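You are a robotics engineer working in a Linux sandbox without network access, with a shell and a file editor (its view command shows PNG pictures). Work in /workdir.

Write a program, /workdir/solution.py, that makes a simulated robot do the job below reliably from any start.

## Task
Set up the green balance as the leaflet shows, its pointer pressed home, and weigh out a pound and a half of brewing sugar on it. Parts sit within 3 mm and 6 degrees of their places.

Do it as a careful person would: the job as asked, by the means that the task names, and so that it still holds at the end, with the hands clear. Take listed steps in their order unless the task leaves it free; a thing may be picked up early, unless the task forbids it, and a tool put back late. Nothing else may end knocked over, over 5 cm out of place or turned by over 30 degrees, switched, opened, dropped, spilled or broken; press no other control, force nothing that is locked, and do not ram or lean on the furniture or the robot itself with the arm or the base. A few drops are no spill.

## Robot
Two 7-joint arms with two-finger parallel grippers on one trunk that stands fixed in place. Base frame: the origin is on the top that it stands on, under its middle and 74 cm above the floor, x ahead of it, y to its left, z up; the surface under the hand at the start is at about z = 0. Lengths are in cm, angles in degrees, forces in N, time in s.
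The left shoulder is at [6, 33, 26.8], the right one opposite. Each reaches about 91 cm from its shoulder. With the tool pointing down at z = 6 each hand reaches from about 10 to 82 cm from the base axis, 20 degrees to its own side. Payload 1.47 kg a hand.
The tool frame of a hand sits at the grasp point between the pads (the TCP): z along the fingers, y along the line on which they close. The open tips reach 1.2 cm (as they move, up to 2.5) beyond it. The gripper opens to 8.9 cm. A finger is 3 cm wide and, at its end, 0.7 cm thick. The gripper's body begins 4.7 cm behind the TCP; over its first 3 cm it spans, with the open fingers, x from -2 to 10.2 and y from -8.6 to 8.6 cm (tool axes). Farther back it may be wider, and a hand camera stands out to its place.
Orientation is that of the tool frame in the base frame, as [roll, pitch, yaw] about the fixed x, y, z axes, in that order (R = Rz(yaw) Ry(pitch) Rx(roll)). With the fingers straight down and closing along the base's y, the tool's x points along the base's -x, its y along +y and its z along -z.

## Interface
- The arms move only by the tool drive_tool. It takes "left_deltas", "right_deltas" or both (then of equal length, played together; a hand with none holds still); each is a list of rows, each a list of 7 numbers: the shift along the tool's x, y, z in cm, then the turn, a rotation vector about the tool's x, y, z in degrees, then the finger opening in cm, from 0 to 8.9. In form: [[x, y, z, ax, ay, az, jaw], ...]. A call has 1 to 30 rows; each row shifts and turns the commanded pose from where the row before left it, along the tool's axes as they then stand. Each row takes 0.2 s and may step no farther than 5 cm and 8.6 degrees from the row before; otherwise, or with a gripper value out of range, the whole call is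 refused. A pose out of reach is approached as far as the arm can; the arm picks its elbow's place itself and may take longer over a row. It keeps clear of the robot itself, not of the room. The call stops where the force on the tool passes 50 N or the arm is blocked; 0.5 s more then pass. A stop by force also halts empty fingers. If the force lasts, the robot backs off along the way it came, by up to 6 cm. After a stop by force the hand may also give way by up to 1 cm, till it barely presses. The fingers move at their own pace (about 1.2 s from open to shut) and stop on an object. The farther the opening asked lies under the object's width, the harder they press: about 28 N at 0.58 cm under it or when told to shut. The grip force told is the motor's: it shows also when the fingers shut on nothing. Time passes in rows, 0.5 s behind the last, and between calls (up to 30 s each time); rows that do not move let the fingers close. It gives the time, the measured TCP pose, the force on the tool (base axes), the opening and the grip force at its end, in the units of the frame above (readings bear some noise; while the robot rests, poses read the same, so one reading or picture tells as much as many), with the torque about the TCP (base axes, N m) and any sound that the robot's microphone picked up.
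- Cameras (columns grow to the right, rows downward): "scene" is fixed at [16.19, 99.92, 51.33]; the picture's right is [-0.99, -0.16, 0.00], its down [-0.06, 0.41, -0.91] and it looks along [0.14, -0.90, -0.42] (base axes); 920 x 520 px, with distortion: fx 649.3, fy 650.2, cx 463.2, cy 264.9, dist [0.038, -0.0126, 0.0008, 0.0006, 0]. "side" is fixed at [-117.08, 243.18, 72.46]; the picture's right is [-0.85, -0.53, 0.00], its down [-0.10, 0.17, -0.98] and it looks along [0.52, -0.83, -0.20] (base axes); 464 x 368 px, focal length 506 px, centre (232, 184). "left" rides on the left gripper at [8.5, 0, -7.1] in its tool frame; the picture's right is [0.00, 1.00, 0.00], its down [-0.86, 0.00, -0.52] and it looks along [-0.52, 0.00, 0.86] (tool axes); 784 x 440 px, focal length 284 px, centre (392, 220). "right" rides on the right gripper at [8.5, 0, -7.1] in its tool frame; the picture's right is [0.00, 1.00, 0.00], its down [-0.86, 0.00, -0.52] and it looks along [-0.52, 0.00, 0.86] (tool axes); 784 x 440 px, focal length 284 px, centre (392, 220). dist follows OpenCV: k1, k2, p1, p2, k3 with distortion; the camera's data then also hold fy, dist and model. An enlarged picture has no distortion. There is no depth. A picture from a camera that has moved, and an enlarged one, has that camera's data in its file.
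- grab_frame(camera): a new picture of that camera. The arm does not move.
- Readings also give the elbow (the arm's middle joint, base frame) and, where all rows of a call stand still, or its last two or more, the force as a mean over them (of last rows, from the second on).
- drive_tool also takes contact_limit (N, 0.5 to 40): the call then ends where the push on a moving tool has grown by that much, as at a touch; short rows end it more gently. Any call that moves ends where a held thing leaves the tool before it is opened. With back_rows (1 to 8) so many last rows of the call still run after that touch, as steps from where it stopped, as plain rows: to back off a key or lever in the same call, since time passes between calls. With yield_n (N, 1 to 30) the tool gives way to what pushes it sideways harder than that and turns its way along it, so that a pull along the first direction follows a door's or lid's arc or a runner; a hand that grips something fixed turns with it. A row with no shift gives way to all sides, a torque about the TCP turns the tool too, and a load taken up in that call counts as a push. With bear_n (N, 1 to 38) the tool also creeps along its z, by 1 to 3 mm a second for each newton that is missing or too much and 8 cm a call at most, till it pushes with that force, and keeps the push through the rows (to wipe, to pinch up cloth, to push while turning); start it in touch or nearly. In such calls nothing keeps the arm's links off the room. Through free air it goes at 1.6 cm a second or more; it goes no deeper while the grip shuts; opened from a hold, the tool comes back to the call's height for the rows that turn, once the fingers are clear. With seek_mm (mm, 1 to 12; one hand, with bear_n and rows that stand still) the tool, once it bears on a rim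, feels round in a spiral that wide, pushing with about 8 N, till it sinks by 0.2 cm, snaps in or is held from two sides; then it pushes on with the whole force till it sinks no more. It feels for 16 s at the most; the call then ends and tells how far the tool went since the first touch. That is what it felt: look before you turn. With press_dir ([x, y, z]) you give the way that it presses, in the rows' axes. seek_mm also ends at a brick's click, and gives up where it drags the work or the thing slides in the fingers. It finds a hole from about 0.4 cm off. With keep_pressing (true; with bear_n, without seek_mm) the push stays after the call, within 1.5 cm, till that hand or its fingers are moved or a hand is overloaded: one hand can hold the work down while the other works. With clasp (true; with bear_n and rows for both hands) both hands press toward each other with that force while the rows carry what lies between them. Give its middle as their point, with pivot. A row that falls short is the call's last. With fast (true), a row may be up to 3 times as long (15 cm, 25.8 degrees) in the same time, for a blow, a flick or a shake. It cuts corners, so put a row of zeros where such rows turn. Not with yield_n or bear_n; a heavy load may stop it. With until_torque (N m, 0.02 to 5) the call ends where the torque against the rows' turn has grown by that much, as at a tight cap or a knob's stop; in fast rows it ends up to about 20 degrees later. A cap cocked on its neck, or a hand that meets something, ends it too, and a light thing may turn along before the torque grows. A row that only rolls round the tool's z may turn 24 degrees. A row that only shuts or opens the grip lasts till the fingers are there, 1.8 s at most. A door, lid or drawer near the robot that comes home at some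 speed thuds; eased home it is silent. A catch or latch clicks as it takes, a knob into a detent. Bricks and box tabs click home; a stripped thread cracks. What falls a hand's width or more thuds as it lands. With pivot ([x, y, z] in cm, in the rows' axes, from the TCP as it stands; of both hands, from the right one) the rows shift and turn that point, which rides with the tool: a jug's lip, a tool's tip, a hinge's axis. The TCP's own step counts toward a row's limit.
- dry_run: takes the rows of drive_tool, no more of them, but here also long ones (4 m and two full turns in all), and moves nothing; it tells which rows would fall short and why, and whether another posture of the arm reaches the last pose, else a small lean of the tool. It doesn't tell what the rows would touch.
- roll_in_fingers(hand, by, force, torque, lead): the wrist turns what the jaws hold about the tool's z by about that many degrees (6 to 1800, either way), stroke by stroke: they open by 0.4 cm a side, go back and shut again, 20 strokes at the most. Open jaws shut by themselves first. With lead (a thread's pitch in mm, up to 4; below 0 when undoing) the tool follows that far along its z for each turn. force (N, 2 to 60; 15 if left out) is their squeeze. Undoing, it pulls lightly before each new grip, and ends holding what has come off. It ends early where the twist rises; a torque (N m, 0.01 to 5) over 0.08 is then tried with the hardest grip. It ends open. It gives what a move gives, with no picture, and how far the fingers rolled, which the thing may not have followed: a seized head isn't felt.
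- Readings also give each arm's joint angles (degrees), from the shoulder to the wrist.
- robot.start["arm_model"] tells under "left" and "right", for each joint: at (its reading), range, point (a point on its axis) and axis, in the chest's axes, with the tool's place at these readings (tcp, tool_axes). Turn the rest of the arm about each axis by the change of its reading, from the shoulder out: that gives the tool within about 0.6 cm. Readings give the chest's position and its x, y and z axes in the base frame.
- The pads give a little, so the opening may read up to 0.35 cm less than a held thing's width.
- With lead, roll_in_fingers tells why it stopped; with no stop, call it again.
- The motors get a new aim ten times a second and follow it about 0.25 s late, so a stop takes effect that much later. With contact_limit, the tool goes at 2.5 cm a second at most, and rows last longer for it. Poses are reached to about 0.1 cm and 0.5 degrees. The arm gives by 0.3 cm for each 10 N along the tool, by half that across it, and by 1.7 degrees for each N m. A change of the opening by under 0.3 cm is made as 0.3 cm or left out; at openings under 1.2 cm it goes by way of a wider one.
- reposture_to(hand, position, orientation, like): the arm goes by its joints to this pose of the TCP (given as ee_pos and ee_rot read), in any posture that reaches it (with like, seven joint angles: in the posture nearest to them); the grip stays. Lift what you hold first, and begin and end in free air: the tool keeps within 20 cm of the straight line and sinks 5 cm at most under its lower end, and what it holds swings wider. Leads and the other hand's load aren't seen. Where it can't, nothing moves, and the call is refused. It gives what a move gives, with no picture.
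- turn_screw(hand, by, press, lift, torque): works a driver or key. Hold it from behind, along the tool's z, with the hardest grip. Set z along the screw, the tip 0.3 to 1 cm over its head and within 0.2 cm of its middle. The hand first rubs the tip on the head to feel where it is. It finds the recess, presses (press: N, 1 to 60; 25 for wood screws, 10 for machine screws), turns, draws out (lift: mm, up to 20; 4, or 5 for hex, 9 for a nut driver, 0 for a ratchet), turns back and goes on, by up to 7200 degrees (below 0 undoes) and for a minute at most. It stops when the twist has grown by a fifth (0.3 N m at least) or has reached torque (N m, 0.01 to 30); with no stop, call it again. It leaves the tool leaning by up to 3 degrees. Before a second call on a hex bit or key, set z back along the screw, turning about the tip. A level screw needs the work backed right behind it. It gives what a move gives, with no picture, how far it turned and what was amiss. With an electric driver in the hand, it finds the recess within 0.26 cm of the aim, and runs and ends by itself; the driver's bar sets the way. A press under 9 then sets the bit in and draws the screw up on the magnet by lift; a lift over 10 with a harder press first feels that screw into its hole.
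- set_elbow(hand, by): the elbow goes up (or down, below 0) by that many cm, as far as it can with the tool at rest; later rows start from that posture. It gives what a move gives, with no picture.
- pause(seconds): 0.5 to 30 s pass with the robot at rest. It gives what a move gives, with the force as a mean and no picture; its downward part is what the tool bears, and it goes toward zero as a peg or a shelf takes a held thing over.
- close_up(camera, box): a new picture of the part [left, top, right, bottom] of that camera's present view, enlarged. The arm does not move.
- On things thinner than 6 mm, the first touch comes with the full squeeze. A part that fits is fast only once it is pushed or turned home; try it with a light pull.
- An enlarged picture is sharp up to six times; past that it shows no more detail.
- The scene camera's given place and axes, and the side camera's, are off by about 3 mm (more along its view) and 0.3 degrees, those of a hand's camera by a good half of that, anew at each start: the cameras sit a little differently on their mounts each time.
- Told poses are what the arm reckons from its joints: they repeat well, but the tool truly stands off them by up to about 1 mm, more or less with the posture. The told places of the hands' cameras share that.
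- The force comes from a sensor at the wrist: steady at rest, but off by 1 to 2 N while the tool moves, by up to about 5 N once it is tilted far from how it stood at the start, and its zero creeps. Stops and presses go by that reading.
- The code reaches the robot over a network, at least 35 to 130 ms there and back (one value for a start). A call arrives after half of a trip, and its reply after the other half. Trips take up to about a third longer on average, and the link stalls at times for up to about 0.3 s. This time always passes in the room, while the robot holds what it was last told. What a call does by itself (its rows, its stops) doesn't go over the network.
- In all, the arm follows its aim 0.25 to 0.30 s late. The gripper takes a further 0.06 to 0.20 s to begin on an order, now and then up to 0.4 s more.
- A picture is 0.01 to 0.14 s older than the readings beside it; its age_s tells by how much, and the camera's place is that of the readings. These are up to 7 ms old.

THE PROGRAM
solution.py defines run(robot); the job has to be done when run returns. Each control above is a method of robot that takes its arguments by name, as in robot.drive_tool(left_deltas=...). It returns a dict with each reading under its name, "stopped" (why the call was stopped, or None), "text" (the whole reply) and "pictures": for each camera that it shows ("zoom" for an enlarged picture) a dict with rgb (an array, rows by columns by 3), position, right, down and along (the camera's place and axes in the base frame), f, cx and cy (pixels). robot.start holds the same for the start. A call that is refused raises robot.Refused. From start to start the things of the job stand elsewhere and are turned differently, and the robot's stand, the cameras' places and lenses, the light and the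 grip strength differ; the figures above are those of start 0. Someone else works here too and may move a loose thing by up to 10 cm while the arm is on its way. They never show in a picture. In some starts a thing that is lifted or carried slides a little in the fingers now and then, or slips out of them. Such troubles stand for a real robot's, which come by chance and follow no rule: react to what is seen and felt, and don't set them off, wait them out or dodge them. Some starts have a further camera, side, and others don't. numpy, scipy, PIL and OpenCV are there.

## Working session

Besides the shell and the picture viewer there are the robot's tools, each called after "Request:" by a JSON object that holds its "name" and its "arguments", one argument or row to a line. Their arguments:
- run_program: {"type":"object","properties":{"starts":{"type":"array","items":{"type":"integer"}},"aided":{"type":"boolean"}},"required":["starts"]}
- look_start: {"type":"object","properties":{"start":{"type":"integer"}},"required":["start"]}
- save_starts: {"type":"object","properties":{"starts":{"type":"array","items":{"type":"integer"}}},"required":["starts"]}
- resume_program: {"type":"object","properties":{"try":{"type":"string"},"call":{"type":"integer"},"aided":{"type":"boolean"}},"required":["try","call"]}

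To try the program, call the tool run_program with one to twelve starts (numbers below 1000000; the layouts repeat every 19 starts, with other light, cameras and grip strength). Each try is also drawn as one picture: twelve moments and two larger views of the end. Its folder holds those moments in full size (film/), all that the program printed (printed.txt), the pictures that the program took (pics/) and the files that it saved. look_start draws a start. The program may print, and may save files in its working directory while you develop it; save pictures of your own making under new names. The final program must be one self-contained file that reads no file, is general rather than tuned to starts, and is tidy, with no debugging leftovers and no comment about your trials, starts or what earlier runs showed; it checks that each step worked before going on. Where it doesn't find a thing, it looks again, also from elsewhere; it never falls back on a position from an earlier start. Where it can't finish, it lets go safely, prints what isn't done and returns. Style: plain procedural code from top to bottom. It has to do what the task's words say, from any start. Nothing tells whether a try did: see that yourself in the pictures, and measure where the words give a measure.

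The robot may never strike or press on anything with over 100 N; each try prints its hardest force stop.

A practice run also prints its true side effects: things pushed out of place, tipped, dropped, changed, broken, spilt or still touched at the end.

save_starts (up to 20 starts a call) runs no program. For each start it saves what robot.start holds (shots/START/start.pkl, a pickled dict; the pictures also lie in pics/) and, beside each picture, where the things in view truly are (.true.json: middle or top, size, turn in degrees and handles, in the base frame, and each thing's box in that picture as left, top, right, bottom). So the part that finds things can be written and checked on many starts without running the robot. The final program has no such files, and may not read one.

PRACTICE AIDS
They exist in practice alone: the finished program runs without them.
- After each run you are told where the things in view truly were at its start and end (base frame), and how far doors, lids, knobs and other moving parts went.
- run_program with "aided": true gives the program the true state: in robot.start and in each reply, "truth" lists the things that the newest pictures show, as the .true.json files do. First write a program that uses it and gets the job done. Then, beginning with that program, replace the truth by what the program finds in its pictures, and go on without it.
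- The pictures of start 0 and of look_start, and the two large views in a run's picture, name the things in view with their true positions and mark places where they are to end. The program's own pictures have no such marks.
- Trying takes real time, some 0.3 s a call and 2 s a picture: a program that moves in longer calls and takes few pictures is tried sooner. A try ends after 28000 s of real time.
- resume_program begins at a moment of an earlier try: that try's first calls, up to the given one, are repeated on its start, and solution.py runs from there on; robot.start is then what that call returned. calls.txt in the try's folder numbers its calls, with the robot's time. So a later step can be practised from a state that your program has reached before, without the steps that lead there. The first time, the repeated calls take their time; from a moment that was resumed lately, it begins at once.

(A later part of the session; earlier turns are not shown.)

Request:
{"name": "run_program", "arguments": {
  "starts": [153,157,158,160,162,165,166]
}}

```text
start 153: the program ran to its end; ended at 1250 s after 833 calls; force stops 0; side effects: none; picture: runs/022_start153/film.png
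truly, at the start (base frame, cm): scale plate middle [45.5, 12.5, 3.8], turned -90.0 degrees; round weight dish middle [21.9, 34.3, 1.8], turned 68.0 degrees; long brass pan middle [30.4, -17.9, 2.4], turned 91.0 degrees; one-pound weight middle [42.3, 44.5, 2.1], turned 171.0 degrees; half-pound weight middle [35.3, 37.8, 1.9], turned -179.0 degrees; half-pound brewing sugar pack middle [23.2, -26.2, 6.8], turned 75.0 degrees; half-pound brewing sugar pack middle [33.0, -31.8, 6.8], turned 10.0 degrees; half-pound brewing sugar pack middle [47.5, -16.5, 6.8], turned -90.0 degrees; red pointer middle [41.2, -10.8, 1.6], turned 59.0 degrees; half-pound granulated sugar pack middle [47.5, -7.0, 5.7], turned -90.0 degrees; pan cradle middle [30.5, -5.0, 8.5], turned to 0.0 degrees (shut -5.0, open 5.0); weight spike middle [30.5, 15.0, 8.8], turned to 0.0 degrees (shut -5.0, open 5.0); balance beam middle [30.5, 5.0, 6.7], turned to -0.0 degrees (shut -4.0, open 4.0); kitchen balance middle [30.5, 5.0, 5.3], turned -90.0 degrees; balance leaflet middle [62.9, 6.2, 13.3], turned -89.0 degrees; grey work board middle [35.5, 5.0, 1.1], turned -90.0 degrees
truly, at the end (base frame, cm): scale plate middle [33.3, 5.1, 11.3], turned -90.0 degrees; round weight dish middle [30.6, 15.0, 9.8], turned 26.0 degrees; long brass pan middle [30.4, -5.0, 10.4], turned 90.0 degrees; one-pound weight middle [30.5, 15.1, 10.6], turned 112.0 degrees; half-pound weight middle [30.5, 15.1, 12.8], turned 135.0 degrees; half-pound brewing sugar pack middle [24.6, -5.1, 15.2], turned 89.0 degrees; half-pound brewing sugar pack middle [36.5, -5.0, 15.2], turned 89.0 degrees; half-pound brewing sugar pack middle [30.5, -4.9, 15.2], turned -91.0 degrees; red pointer middle [30.5, 5.0, 10.1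], turned 105.0 degrees; weight spike middle [30.5, 15.0, 8.8], turned to 0.1 degrees (shut -5.0, open 5.0); pan cradle middle [30.5, -5.0, 8.5], turned to 0.1 degrees (shut -5.0, open 5.0); quarter-pound weight middle [47.0, 24.0, 1.8], turned -90.0 degrees; half-pound granulated sugar pack middle [47.5, -7.0, 5.7], turned -90.0 degrees; balance beam middle [30.5, 5.0, 6.7], turned to -0.1 degrees (shut -4.0, open 4.0); kitchen balance middle [30.5, 5.0, 5.3], turned -90.0 degrees; grey work board middle [35.5, 5.0, 1.1], turned -90.0 degrees
truly, parts that move: pan cradle turns from -5 (shut) to 5 (open) degrees: 0 at the start, -4 to 4 on the way, 0.1 at the end; weight spike turns from -5 (shut) to 5 (open) degrees: 0 at the start, -4 to 4 on the way, 0.1 at the end; balance beam turns from -4 (shut) to 4 (open) degrees: -0 at the start, -4 to 4 on the way, -0.1 at the end
The balance is set up and the sugar weighed out.

start 157: the program ran to its end; ended at 945 s after 593 calls; force stops 0; side effects: none; picture: runs/022_start157/film.png
truly, at the start (base frame, cm): scale plate middle [45.5, 7.5, 3.8], turned -90.0 degrees; round weight dish middle [22.0, 27.0, 1.8], turned 101.0 degrees; long brass pan middle [30.5, -21.5, 2.4], turned -90.0 degrees; one-pound weight middle [39.8, 24.4, 2.1], turned 69.0 degrees; half-pound weight middle [40.0, 34.5, 1.9], turned 77.0 degrees; half-pound brewing sugar pack middle [47.2, -30.6, 6.8], turned 95.0 degrees; half-pound brewing sugar pack middle [38.6, -37.8, 6.8], turned -85.0 degrees; half-pound brewing sugar pack middle [48.3, -19.9, 6.8], turned -175.0 degrees; red pointer middle [47.7, -5.2, 1.6], turned 68.0 degrees; weight spike middle [30.5, 10.0, 8.8], turned to -0.0 degrees (shut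 -5.0, open 5.0); pan cradle middle [30.5, -10.0, 8.5], turned to -0.0 degrees (shut -5.0, open 5.0); balance beam middle [30.5, 0.0, 6.7], turned to 0.0 degrees (shut -4.0, open 4.0); half-pound granulated sugar pack middle [47.5, -12.0, 5.7], turned -90.0 degrees; quarter-pound weight middle [47.0, 19.0, 1.8], turned -90.0 degrees; kitchen balance middle [30.5, 0.0, 5.3], turned -90.0 degrees; grey work board middle [35.5, 0.0, 1.1], turned -90.0 degrees
truly, at the end (base frame, cm): scale plate middle [33.3, 0.1, 11.3], turned -90.0 degrees; round weight dish middle [30.5, 10.0, 9.8], turned 77.0 degrees; long brass pan middle [30.6, -9.9, 10.4], turned -90.0 degrees; one-pound weight middle [30.5, 10.1, 10.6], turned 38.0 degrees; half-pound weight middle [30.5, 10.1, 12.8], turned 30.0 degrees; half-pound brewing sugar pack middle [24.6, -9.9, 15.2], turned 179.0 degrees; half-pound brewing sugar pack middle [36.6, -9.9, 15.2], turned 0.0 degrees; half-pound brewing sugar pack middle [30.7, -9.9, 15.2], turned -91.0 degrees; red pointer middle [30.5, 0.0, 10.1], turned -118.0 degrees; weight spike middle [30.5, 10.0, 8.8], turned to 0.2 degrees (shut -5.0, open 5.0); pan cradle middle [30.5, -10.0, 8.4], turned to 0.2 degrees (shut -5.0, open 5.0); quarter-pound weight middle [47.0, 19.0, 1.8], turned -90.0 degrees; half-pound granulated sugar pack middle [47.5, -12.0, 5.7], turned -90.0 degrees; balance beam middle [30.5, 0.0, 6.7], turned to -0.2 degrees (shut -4.0, open 4.0); kitchen balance middle [30.5, 0.0, 5.3], turned -90.0 degrees; grey work board middle [35.5, 0.0, 1.1], turned -90.0 degrees
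truly, parts that move: weight spike turns from -5 (shut) to 5 (open) degrees: -0 at the start, -4 to 4 on the way, 0.2 at the end; pan cradle turns from -5 (shut) to 5 (open) degrees: -0 at the start, -4 to 4 on the way, 0.2 at the end; balance beam turns from -4 (shut) to 4 (open) degrees: 0 at the start, -4 to 4 on the way, -0.2 at the end
The balance is set up and the sugar weighed out.

start 158: the program ran to its end; ended at 1099 s after 747 calls; force stops 0; side effects: none; picture: runs/022_start158/film.png
truly, at the start (base frame, cm): scale plate middle [45.5, 2.5, 3.8], turned -90.0 degrees; round weight dish middle [46.4, 28.4, 1.8], turned -174.0 degrees; long brass pan middle [30.5, -26.5, 2.4], turned -90.0 degrees; one-pound weight middle [30.0, 14.2, 2.1], turned -120.0 degrees; half-pound weight middle [30.4, 23.2, 1.9], turned 148.0 degrees; half-pound brewing sugar pack middle [32.8, -39.0, 6.8], turned -147.0 degrees; half-pound brewing sugar pack middle [46.4, -42.7, 6.8], turned -171.0 degrees; half-pound brewing sugar pack middle [47.5, -26.5, 6.8], turned -90.0 degrees; red pointer middle [39.6, -5.5, 1.6], turned -136.0 degrees; weight spike middle [30.5, 5.0, 8.8], turned to 0.0 degrees (shut -5.0, open 5.0); pan cradle middle [30.5, -15.0, 8.5], turned to 0.0 degrees (shut -5.0, open 5.0); balance beam middle [30.5, -5.0, 6.7], turned to -0.0 degrees (shut -4.0, open 4.0); half-pound granulated sugar pack middle [47.5, -17.0, 5.7], turned -90.0 degrees; quarter-pound weight middle [47.0, 14.0, 1.8], turned -90.0 degrees; kitchen balance middle [30.5, -5.0, 5.3], turned -90.0 degrees; grey work board middle [35.5, -5.0, 1.1], turned -90.0 degrees
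truly, at the end (base frame, cm): scale plate middle [33.3, -5.0, 11.3], turned -90.0 degrees; round weight dish middle [30.5, 5.0, 9.8], turned 151.0 degrees; long brass pan middle [30.5, -15.0, 10.3], turned -90.0 degrees; one-pound weight middle [30.4, 5.1, 10.6], turned -139.0 degrees; half-pound weight middle [30.5, 5.1, 12.9], turned 124.0 degrees; half-pound brewing sugar pack middle [36.6, -15.0, 15.1], turned -91.0 degrees; half-pound brewing sugar pack middle [24.5, -15.0, 15.1], turned -91.0 degrees; half-pound brewing sugar pack middle [30.7, -15.0, 15.1], turned -1.0 degrees; red pointer middle [30.5, -5.0, 10.1], turned -79.0 degrees; weight spike middle [30.5, 5.0, 8.8], turned to 0.3 degrees (shut -5.0, open 5.0); pan cradle middle [30.5, -15.0, 8.4], turned to 0.3 degrees (shut -5.0, open 5.0); quarter-pound weight middle [47.0, 14.0, 1.8], turned -90.0 degrees; half-pound granulated sugar pack middle [47.5, -17.0, 5.7], turned -90.0 degrees; balance beam middle [30.5, -5.0, 6.7], turned to -0.3 degrees (shut -4.0, open 4.0); kitchen balance middle [30.5, -5.0, 5.3], turned -90.0 degrees; grey work board middle [35.5, -5.0, 1.1], turned -90.0 degrees
truly, parts that move: weight spike turns from -5 (shut) to 5 (open) degrees: 0 at the start, -4 to 4 on the way, 0.3 at the end; pan cradle turns from -5 (shut) to 5 (open) degrees: 0 at the start, -4 to 4 on the way, 0.3 at the end; balance beam turns from -4 (shut) to 4 (open) degrees: -0 at the start, -4 to 4 on the way, -0.3 at the end
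The balance is set up and the sugar weighed out.

start 160: the program ran to its end; ended at 959 s after 619 calls; force stops 0; side effects: none; picture: runs/022_start160/film.png
truly, at the start (base frame, cm): scale plate middle [45.5, 2.5, 3.8], turned -90.0 degrees; round weight dish middle [20.7, 22.2, 1.8], turned 112.0 degrees; long brass pan middle [30.5, -26.5, 2.4], turned -90.0 degrees; one-pound weight middle [39.0, 17.5, 2.1], turned -90.0 degrees; half-pound weight middle [48.0, 25.7, 1.9], turned -151.0 degrees; half-pound brewing sugar pack middle [36.1, -35.6, 6.8], turned -153.0 degrees; half-pound brewing sugar pack middle [45.8, -34.7, 6.8], turned 107.0 degrees; half-pound brewing sugar pack middle [46.6, -25.0, 6.8], turned -46.0 degrees; red pointer middle [42.3, 10.2, 1.6], turned -167.0 degrees; pan cradle middle [30.5, -15.0, 8.5], turned to 0.0 degrees (shut -5.0, open 5.0); half-pound granulated sugar pack middle [47.5, -17.0, 5.7], turned -90.0 degrees; weight spike middle [30.5, 5.0, 8.8], turned to 0.0 degrees (shut -5.0, open 5.0); balance beam middle [30.5, -5.0, 6.7], turned to -0.0 degrees (shut -4.0, open 4.0); kitchen balance middle [30.5, -5.0, 5.3], turned -90.0 degrees; grey work board middle [35.5, -5.0, 1.1], turned -90.0 degrees; balance leaflet middle [62.5, -5.0, 13.3], turned -90.0 degrees
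truly, at the end (base frame, cm): scale plate middle [33.3, -5.0, 11.3], turned -90.0 degrees; round weight dish middle [30.4, 5.0, 9.8], turned 101.0 degrees; long brass pan middle [30.5, -14.9, 10.4], turned -89.0 degrees; one-pound weight middle [30.4, 5.0, 10.6], turned -119.0 degrees; half-pound weight middle [30.5, 5.1, 12.8], turned 164.0 degrees; half-pound brewing sugar pack middle [36.6, -14.9, 15.2], turned -90.0 degrees; half-pound brewing sugar pack middle [30.5, -15.0, 15.2], turned 179.0 degrees; half-pound brewing sugar pack middle [24.5, -15.0, 15.2], turned 0.0 degrees; red pointer middle [30.5, -5.0, 10.1], turned -122.0 degrees; weight spike middle [30.5, 5.0, 8.8], turned to 0.3 degrees (shut -5.0, open 5.0); pan cradle middle [30.5, -15.0, 8.4], turned to 0.3 degrees (shut -5.0, open 5.0); quarter-pound weight middle [47.0, 14.0, 1.8], turned -90.0 degrees; half-pound granulated sugar pack middle [47.5, -17.0, 5.7], turned -90.0 degrees; balance beam middle [30.5, -5.0, 6.7], turned to -0.3 degrees (shut -4.0, open 4.0); kitchen balance middle [30.5, -5.0, 5.3], turned -90.0 degrees; grey work board middle [35.5, -5.0, 1.1], turned -90.0 degrees
truly, parts that move: pan cradle turns from -5 (shut) to 5 (open) degrees: 0 at the start, -4 to 4 on the way, 0.3 at the end; weight spike turns from -5 (shut) to 5 (open) degrees: 0 at the start, -4 to 4 on the way, 0.3 at the end; balance beam turns from -4 (shut) to 4 (open) degrees: -0 at the start, -4 to 4 on the way, -0.3 at the end
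The balance is set up and the sugar weighed out.

start 162: the program ran to its end; ended at 1224 s after 818 calls; force stops 0; side effects: none; picture: runs/022_start162/film.png
truly, at the start (base frame, cm): scale plate middle [40.5, 7.5, 3.8], turned -90.0 degrees; round weight dish middle [20.0, 21.1, 1.8], turned -80.0 degrees; long brass pan middle [17.7, -19.2, 2.4], turned 89.0 degrees; one-pound weight middle [21.6, 34.5, 2.1], turned -154.0 degrees; half-pound weight middle [32.8, 34.4, 1.9], turned 135.0 degrees; half-pound brewing sugar pack middle [21.3, -37.5, 6.8], turned 28.0 degrees; half-pound brewing sugar pack middle [34.6, -33.8, 6.8], turned -105.0 degrees; half-pound brewing sugar pack middle [34.6, -18.3, 6.8], turned 70.0 degrees; red pointer middle [40.5, -4.8, 1.6], turned 46.0 degrees; half-pound granulated sugar pack middle [42.5, -12.0, 5.7], turned -90.0 degrees; weight spike middle [25.5, 10.0, 8.8], turned to -0.0 degrees (shut -5.0, open 5.0); pan cradle middle [25.5, -10.0, 8.5], turned to -0.0 degrees (shut -5.0, open 5.0); balance beam middle [25.5, 0.0, 6.7], turned to 0.0 degrees (shut -4.0, open 4.0); quarter-pound weight middle [42.0, 19.0, 1.8], turned -90.0 degrees; balance leaflet middle [58.2, 1.1, 13.3], turned -90.0 degrees; kitchen balance middle [25.5, 0.0, 5.3], turned -90.0 degrees
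truly, at the end (base frame, cm): scale plate middle [28.3, 0.0, 11.3], turned -90.0 degrees; round weight dish middle [25.5, 10.0, 9.8], turned -81.0 degrees; long brass pan middle [25.6, -10.1, 10.4], turned 90.0 degrees; one-pound weight middle [25.5, 10.1, 10.6], turned -161.0 degrees; half-pound weight middle [25.5, 10.1, 12.8], turned 74.0 degrees; half-pound brewing sugar pack middle [25.5, -10.0, 15.2], turned 89.0 degrees; half-pound brewing sugar pack middle [19.6, -10.0, 15.2], turned 0.0 degrees; half-pound brewing sugar pack middle [31.6, -9.9, 15.2], turned 90.0 degrees; red pointer middle [25.5, 0.0, 10.1], turned -117.0 degrees; weight spike middle [25.5, 10.0, 8.8], turned to 0.3 degrees (shut -5.0, open 5.0); pan cradle middle [25.5, -10.0, 8.4], turned to 0.3 degrees (shut -5.0, open 5.0); quarter-pound weight middle [42.0, 19.0, 1.8], turned -90.0 degrees; half-pound granulated sugar pack middle [42.5, -12.0, 5.7], turned -90.0 degrees; balance beam middle [25.5, 0.0, 6.7], turned to -0.3 degrees (shut -4.0, open 4.0); kitchen balance middle [25.5, 0.0, 5.3], turned -90.0 degrees; grey work board middle [30.5, 0.0, 1.1], turned -90.0 degrees
truly, parts that move: weight spike turns from -5 (shut) to 5 (open) degrees: -0 at the start, -4 to 4 on the way, 0.3 at the end; pan cradle turns from -5 (shut) to 5 (open) degrees: -0 at the start, -4 to 4 on the way, 0.3 at the end; balance beam turns from -4 (shut) to 4 (open) degrees: 0 at the start, -4 to 4 on the way, -0.3 at the end
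The balance is set up and the sugar weighed out.

start 165: the program ran to its end; ended at 1008 s after 659 calls; force stops 0; side effects: none; picture: runs/022_start165/film.png
truly, at the start (base frame, cm): scale plate middle [45.5, 17.5, 3.8], turned -90.0 degrees; round weight dish middle [26.1, 39.7, 1.8], turned -81.0 degrees; long brass pan middle [30.5, -11.5, 2.4], turned -90.0 degrees; one-pound weight middle [30.7, 29.0, 2.1], turned -118.0 degrees; half-pound weight middle [43.5, 44.3, 1.9], turned -41.0 degrees; half-pound brewing sugar pack middle [25.6, -25.9, 6.8], turned -173.0 degrees; half-pound brewing sugar pack middle [46.4, -21.7, 6.8], turned -19.0 degrees; half-pound brewing sugar pack middle [46.5, -11.3, 6.8], turned 149.0 degrees; red pointer middle [50.1, 2.8, 1.6], turned -145.0 degrees; weight spike middle [30.5, 20.0, 8.8], turned to -0.0 degrees (shut -5.0, open 5.0); pan cradle middle [30.5, 0.0, 8.5], turned to -0.0 degrees (shut -5.0, open 5.0); balance beam middle [30.5, 10.0, 6.7], turned to 0.0 degrees (shut -4.0, open 4.0); half-pound granulated sugar pack middle [47.5, -2.0, 5.7], turned -90.0 degrees; quarter-pound weight middle [47.0, 29.0, 1.8], turned -90.0 degrees; kitchen balance middle [30.5, 10.0, 5.3], turned -90.0 degrees; grey work board middle [35.5, 10.0, 1.1], turned -90.0 degrees
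truly, at the end (base frame, cm): scale plate middle [33.3, 10.0, 11.3], turned -90.0 degrees; round weight dish middle [30.5, 20.1, 9.8], turned -122.0 degrees; long brass pan middle [30.5, 0.1, 10.3], turned -90.0 degrees; one-pound weight middle [30.5, 20.1, 10.6], turned -130.0 degrees; half-pound weight middle [30.5, 20.1, 12.9], turned -83.0 degrees; half-pound brewing sugar pack middle [36.5, 0.0, 15.1], turned -180.0 degrees; half-pound brewing sugar pack middle [24.6, 0.0, 15.1], turned -1.0 degrees; half-pound brewing sugar pack middle [30.4, 0.1, 15.1], turned 179.0 degrees; red pointer middle [30.5, 10.0, 10.1], turned -93.0 degrees; weight spike middle [30.5, 20.0, 8.8], turned to 0.4 degrees (shut -5.0, open 5.0); pan cradle middle [30.5, 0.0, 8.4], turned to 0.4 degrees (shut -5.0, open 5.0); quarter-pound weight middle [47.0, 29.0, 1.8], turned -90.0 degrees; half-pound granulated sugar pack middle [47.5, -2.0, 5.7], turned -90.0 degrees; balance beam middle [30.5, 10.0, 6.7], turned to -0.4 degrees (shut -4.0, open 4.0); kitchen balance middle [30.5, 10.0, 5.3], turned -90.0 degrees; grey work board middle [35.5, 10.0, 1.1], turned -90.0 degrees
truly, parts that move: weight spike turns from -5 (shut) to 5 (open) degrees: -0 at the start, -4 to 4 on the way, 0.4 at the end; pan cradle turns from -5 (shut) to 5 (open) degrees: -0 at the start, -4 to 4 on the way, 0.4 at the end; balance beam turns from -4 (shut) to 4 (open) degrees: 0 at the start, -4 to 4 on the way, -0.4 at the end
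The balance is set up and the sugar weighed out.

start 166: the program ran to its end; ended at 1018 s after 656 calls; force stops 0; side effects: none; picture: runs/022_start166/film.png
truly, at the start (base frame, cm): scale plate middle [45.5, 7.5, 3.8], turned -90.0 degrees; round weight dish middle [19.8, 29.3, 1.8], turned -39.0 degrees; long brass pan middle [23.0, -22.6, 2.4], turned -69.0 degrees; one-pound weight middle [31.7, 27.4, 2.1], turned 79.0 degrees; half-pound weight middle [35.0, 41.1, 1.6], turned 178.0 degrees; half-pound brewing sugar pack middle [41.1, -37.7, 6.8], turned 41.0 degrees; half-pound brewing sugar pack middle [31.6, -39.5, 6.8], turned -76.0 degrees; half-pound brewing sugar pack middle [46.1, -20.0, 6.8], turned -90.0 degrees; red pointer middle [48.4, 12.4, 1.6], turned 164.0 degrees; weight spike middle [30.5, 10.0, 8.8], turned to -0.0 degrees (shut -5.0, open 5.0); quarter-pound weight middle [47.0, 19.0, 1.8], turned -90.0 degrees; pan cradle middle [30.5, -10.0, 8.5], turned to -0.0 degrees (shut -5.0, open 5.0); balance beam middle [30.5, 0.0, 6.7], turned to 0.0 degrees (shut -4.0, open 4.0); balance leaflet middle [62.5, 0.0, 13.3], turned -90.0 degrees; half-pound granulated sugar pack middle [47.5, -12.0, 5.7], turned -90.0 degrees; kitchen balance middle [30.5, 0.0, 5.3], turned -90.0 degrees
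truly, at the end (base frame, cm): scale plate middle [33.4, 0.0, 11.3], turned -90.0 degrees; round weight dish middle [30.5, 10.1, 9.8], turned 57.0 degrees; long brass pan middle [30.5, -10.0, 10.4], turned -90.0 degrees; one-pound weight middle [30.6, 10.0, 10.6], turned 48.0 degrees; half-pound weight middle [30.5, 10.0, 12.8], turned 117.0 degrees; half-pound brewing sugar pack middle [24.5, -9.9, 15.2], turned 90.0 degrees; half-pound brewing sugar pack middle [30.4, -10.0, 15.1], turned -1.0 degrees; half-pound brewing sugar pack middle [36.6, -10.0, 15.2], turned -91.0 degrees; red pointer middle [30.5, 0.0, 10.1], turned -91.0 degrees; weight spike middle [30.5, 10.0, 8.8], turned to 0.3 degrees (shut -5.0, open 5.0); pan cradle middle [30.5, -10.0, 8.4], turned to 0.3 degrees (shut -5.0, open 5.0); quarter-pound weight middle [47.0, 19.0, 1.8], turned -90.0 degrees; half-pound granulated sugar pack middle [47.5, -12.0, 5.7], turned -90.0 degrees; balance beam middle [30.5, 0.0, 6.7], turned to -0.3 degrees (shut -4.0, open 4.0); kitchen balance middle [30.5, 0.0, 5.3], turned -90.0 degrees; grey work board middle [35.5, 0.0, 1.1], turned -90.0 degrees
truly, parts that move: weight spike turns from -5 (shut) to 5 (open) degrees: -0 at the start, -4 to 4 on the way, 0.3 at the end; pan cradle turns from -5 (shut) to 5 (open) degrees: -0 at the start, -4 to 4 on the way, 0.3 at the end; balance beam turns from -4 (shut) to 4 (open) degrees: 0 at the start, -4 to 4 on the way, -0.3 at the end
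The balance is set up and the sugar weighed out.
```

View /workdir/runs/022_start153/film.png

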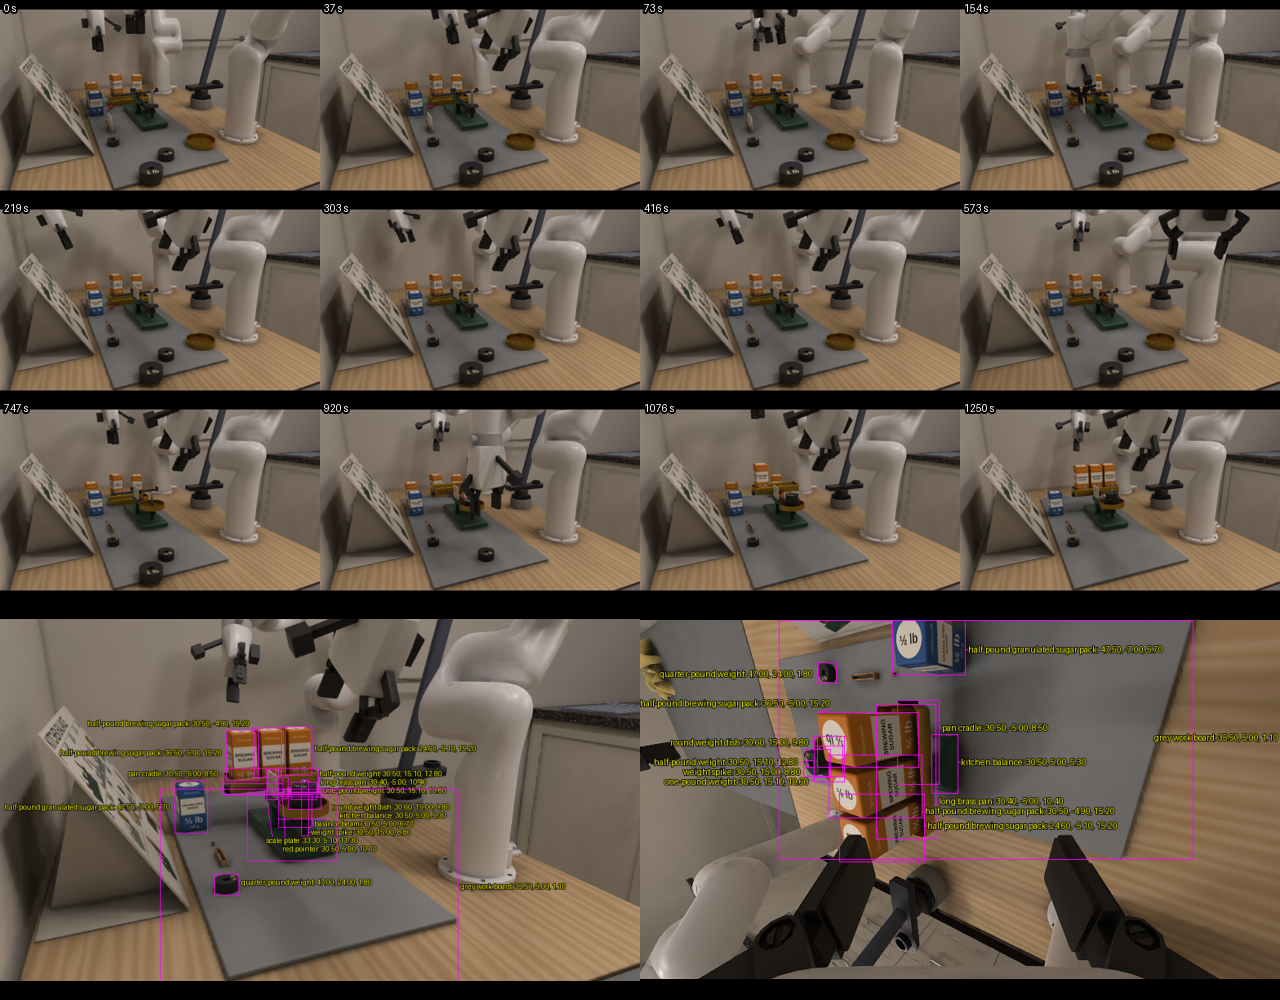

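```bash
cd /workdir && ls runs/022_start153/pics | wc -l && ls runs/022_start153/pics | head -30 && cat runs/022_start153/pics/$(ls runs/022_start153/pics | grep json | sed -n 12p) | head -40; awk '{print $4}' runs/022_start153/calls.txt | sort | uniq -c; ls src dev | head -80; ls runs/020_start114
```

```text
288
000_left.json
000_left.png
000_right.json
000_right.png
000_scene.json
000_scene.png
000_side.json
000_side.png
008_left.json
008_left.png
009_right.json
009_right.png
010_left.json
010_left.png
011_right.json
011_right.png
027_zoom.json
027_zoom.png
033_zoom.json
033_zoom.png
038_zoom.json
038_zoom.png
044_right.json
044_right.png
047_right.json
047_right.png
051_right.json
051_right.png
063_zoom.json
063_zoom.png
{"position": [40.78, -1.56, 45.99], "right": [-0.0005, 1.0, 0.0031], "down": [0.9805, -0.0002, 0.1966], "along": [0.1966, 0.0031, -0.9805], "f": 283.6, "cx": 392.0, "cy": 220.0, "age_s": 0.033}    118 close_up
    249 drive_tool
     19 dry_run
     22 grab_frame
    425 reposture_to
dev:
build.py
cal.pkl
col.py
col2.py
dbg.py
dims.py
e1.py
e2.py
e3.py
e4.py
e5.py
e6.py
e7.py
e_tmp.py
ed.py
flare.py
h1.txt
h_016_start88.pkl
h_016_start89.pkl
h_h014_start72.pkl
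h_h016_start78.pkl
h_h016_start81.pkl
h_h016_start84.pkl
h_h016_start89.pkl
h_s012_start39.pkl
h_s012_start50.pkl
h_s012_start55.pkl
h_s013_start53.pkl
h_s016_start88.pkl
h_s016_start89.pkl
harvest.py
hh.py
hs.py
j.py
lib0.py
lib1.py
lint.py
mkhard.py
mont.py
ov
ov.py
p1.txt
p2.txt
pics.py
r1.py
rec.py
replay.py
sol.py
start.pkl
stats.py
t1.py
t_bump.py
t_cal.py
t_cal2.py
t_cream.py
t_dark.py
t_dims.py
t_drop.py
t_fb.py
t_fk.py
t_fold.py
t_hard.py
t_hold.py
t_hs.py
t_hv.py
t_ik.py
t_ik2.py
t_maps.py
t_ov.py
t_plan.py
t_plate.py
t_pp.py
t_prog.py
t_ptr.py
t_rp.py
t_search.py
t_seat.py
t_show.py
t_sl.py
calls.txt
film.png
log.txt
printed.txt
solution.py
```

```bash
cd /workdir && grep -n "^def " solution.py | sed -n 60,200p; grep -n "dry_run\|close_up\|grab_frame\|drive_tool\|reposture_to" solution.py
```

```text
587:def refined(state, thing, pose, views):
598:def coloured_points(state, thing, views):
621:def unexplained(state, thing, view):
633:def cover(sort, views, maps, middles, axes, margin):
653:def guesses(state, thing, points, views, maps, up, grounded):
682:def right_way_up(state, thing, pose, views):
697:def search(state, thing, views, hints=()):
729:def tool(state, hand):
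735:def hand_body(state, hand):
740:def wrist(hand, poses):
745:def twist_of(hand, poses):
752:def line(start, end, step=3.0, sweep=7.0):
760:def gap(body, obstacles):
777:def fixtures(state, hand):
782:def rows_through(poses, opening):
787:def play(state, hand, poses, **options):
792:def drive(state, hand, path, **guard):
804:def move(state, hand, pose, step=0.5, touch=6):
809:def rise(state, hand, height):
813:def set_jaws(state, hand, opening):
818:def arm_at(state, hand, angles):
831:def posture(state, hand, pose, like=None):
859:def glide(state, hand, path, stride=8):
884:def at_height(pose, height):
888:def clear_height(state, moving, pose, floor):
898:def transit(state, hand, moving, end, low):
918:def lift_to(state, hand, height):
929:def travel(state, hand, end, opening=OPEN, load=None):
941:def camera_at(eye, axes):
946:def eye_pose(hand, eye):
955:def lookout(state, hand):
962:def stand_aside(state, hand):
971:def picture(state, hand, target=None, span=None):
988:def view_from(state, hand, spot, target=None, span=None):
995:def register(state, view, blockers):
1001:def green_base(views):
1016:def find_balance(state):
1040:def calibrate(state, hand):
1061:def overview(state, hand, again=False):
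1066:def find_walls(state, views):
1085:def note(thing, pose):
1091:def find_missing(state, views):
1098:def nearer_hand(state, point):
1102:def views_around(state, point, span, spin=0):
1112:def look_closely(state, thing, spin):
1124:def locate(state, thing):
1142:def has_moved(state, thing, view):
1150:def check_neighbours(state, thing):
1167:def strain(hand, poses):
1177:def tightness(distance, least, roomy):
1181:def grasps(sort, pose):
1200:def crowding(state, pose, openings, obstacles, roomy):
1212:def way_out(moving, pose, obstacles, least):
1227:def loaded_hand(part, plan):
1231:def in_reach(state, hand, pose):
1239:def clear_of_robot(state, hand, pick, place):
1256:def pick_cost(state, part, plan, body, obstacles):
1269:def place_cost(state, plan, place, obstacles):
1286:def plan_move(state, part, pose, goals, limit, ignored=()):
1337:def seat_goals(state, part):
1344:def room_at(state, part, points):
1350:def free_spots(state, part):
1370:def resting_goals(sort, spot, up, yaws=ROUND):
1377:def can_lift(state, part, limit, ignored=()):
1381:def plan_relay(state, part):
1398:def plan_clearing(state, part):
1411:def good_pushes(state, part):
1429:def plan_nudge(state, part):
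1452:def holding(state, plan):
1457:def let_go(state, hand):
1463:def reach_in(state, plan):
1477:def pick_up(state, part, plan):
1504:def measure_hold(state, part, plan):
1524:def nearest_goal(part, plan, hand_pose):
1532:def lower(state, plan, place):
1552:def put_down(state, part, plan):
1575:def put_back(state, part, plan):
1587:def shift_part(state, part, plan):
1600:def nudge(state, plan):
1611:def press_home(state, part):
1637:def seat_error(state, part):
1654:def check_seat(state, part):
1662:def review(state):
1684:def take_handiest(state, part):
1694:def at_seat(state, part):
1699:def seat_part(state, part, plan):
1710:def work_on(state, part):
1729:def assemble(state):
1748:def do_job(state):
1766:def set_down_anywhere(state, hand):
1773:def run(robot):
789:    state.reading = state.robot.drive_tool(**{hand + "_deltas": rows}, **options)
872:            state.reading = state.robot.reposture_to(
974:        taken = state.robot.grab_frame(camera=hand)["pictures"][hand]
981:        taken = state.robot.close_up(camera=hand, box=part)["pictures"]["zoom"]
1250:        reply = state.robot.dry_run(**{hand + "_deltas": rows_through(poses, OPEN)})
```

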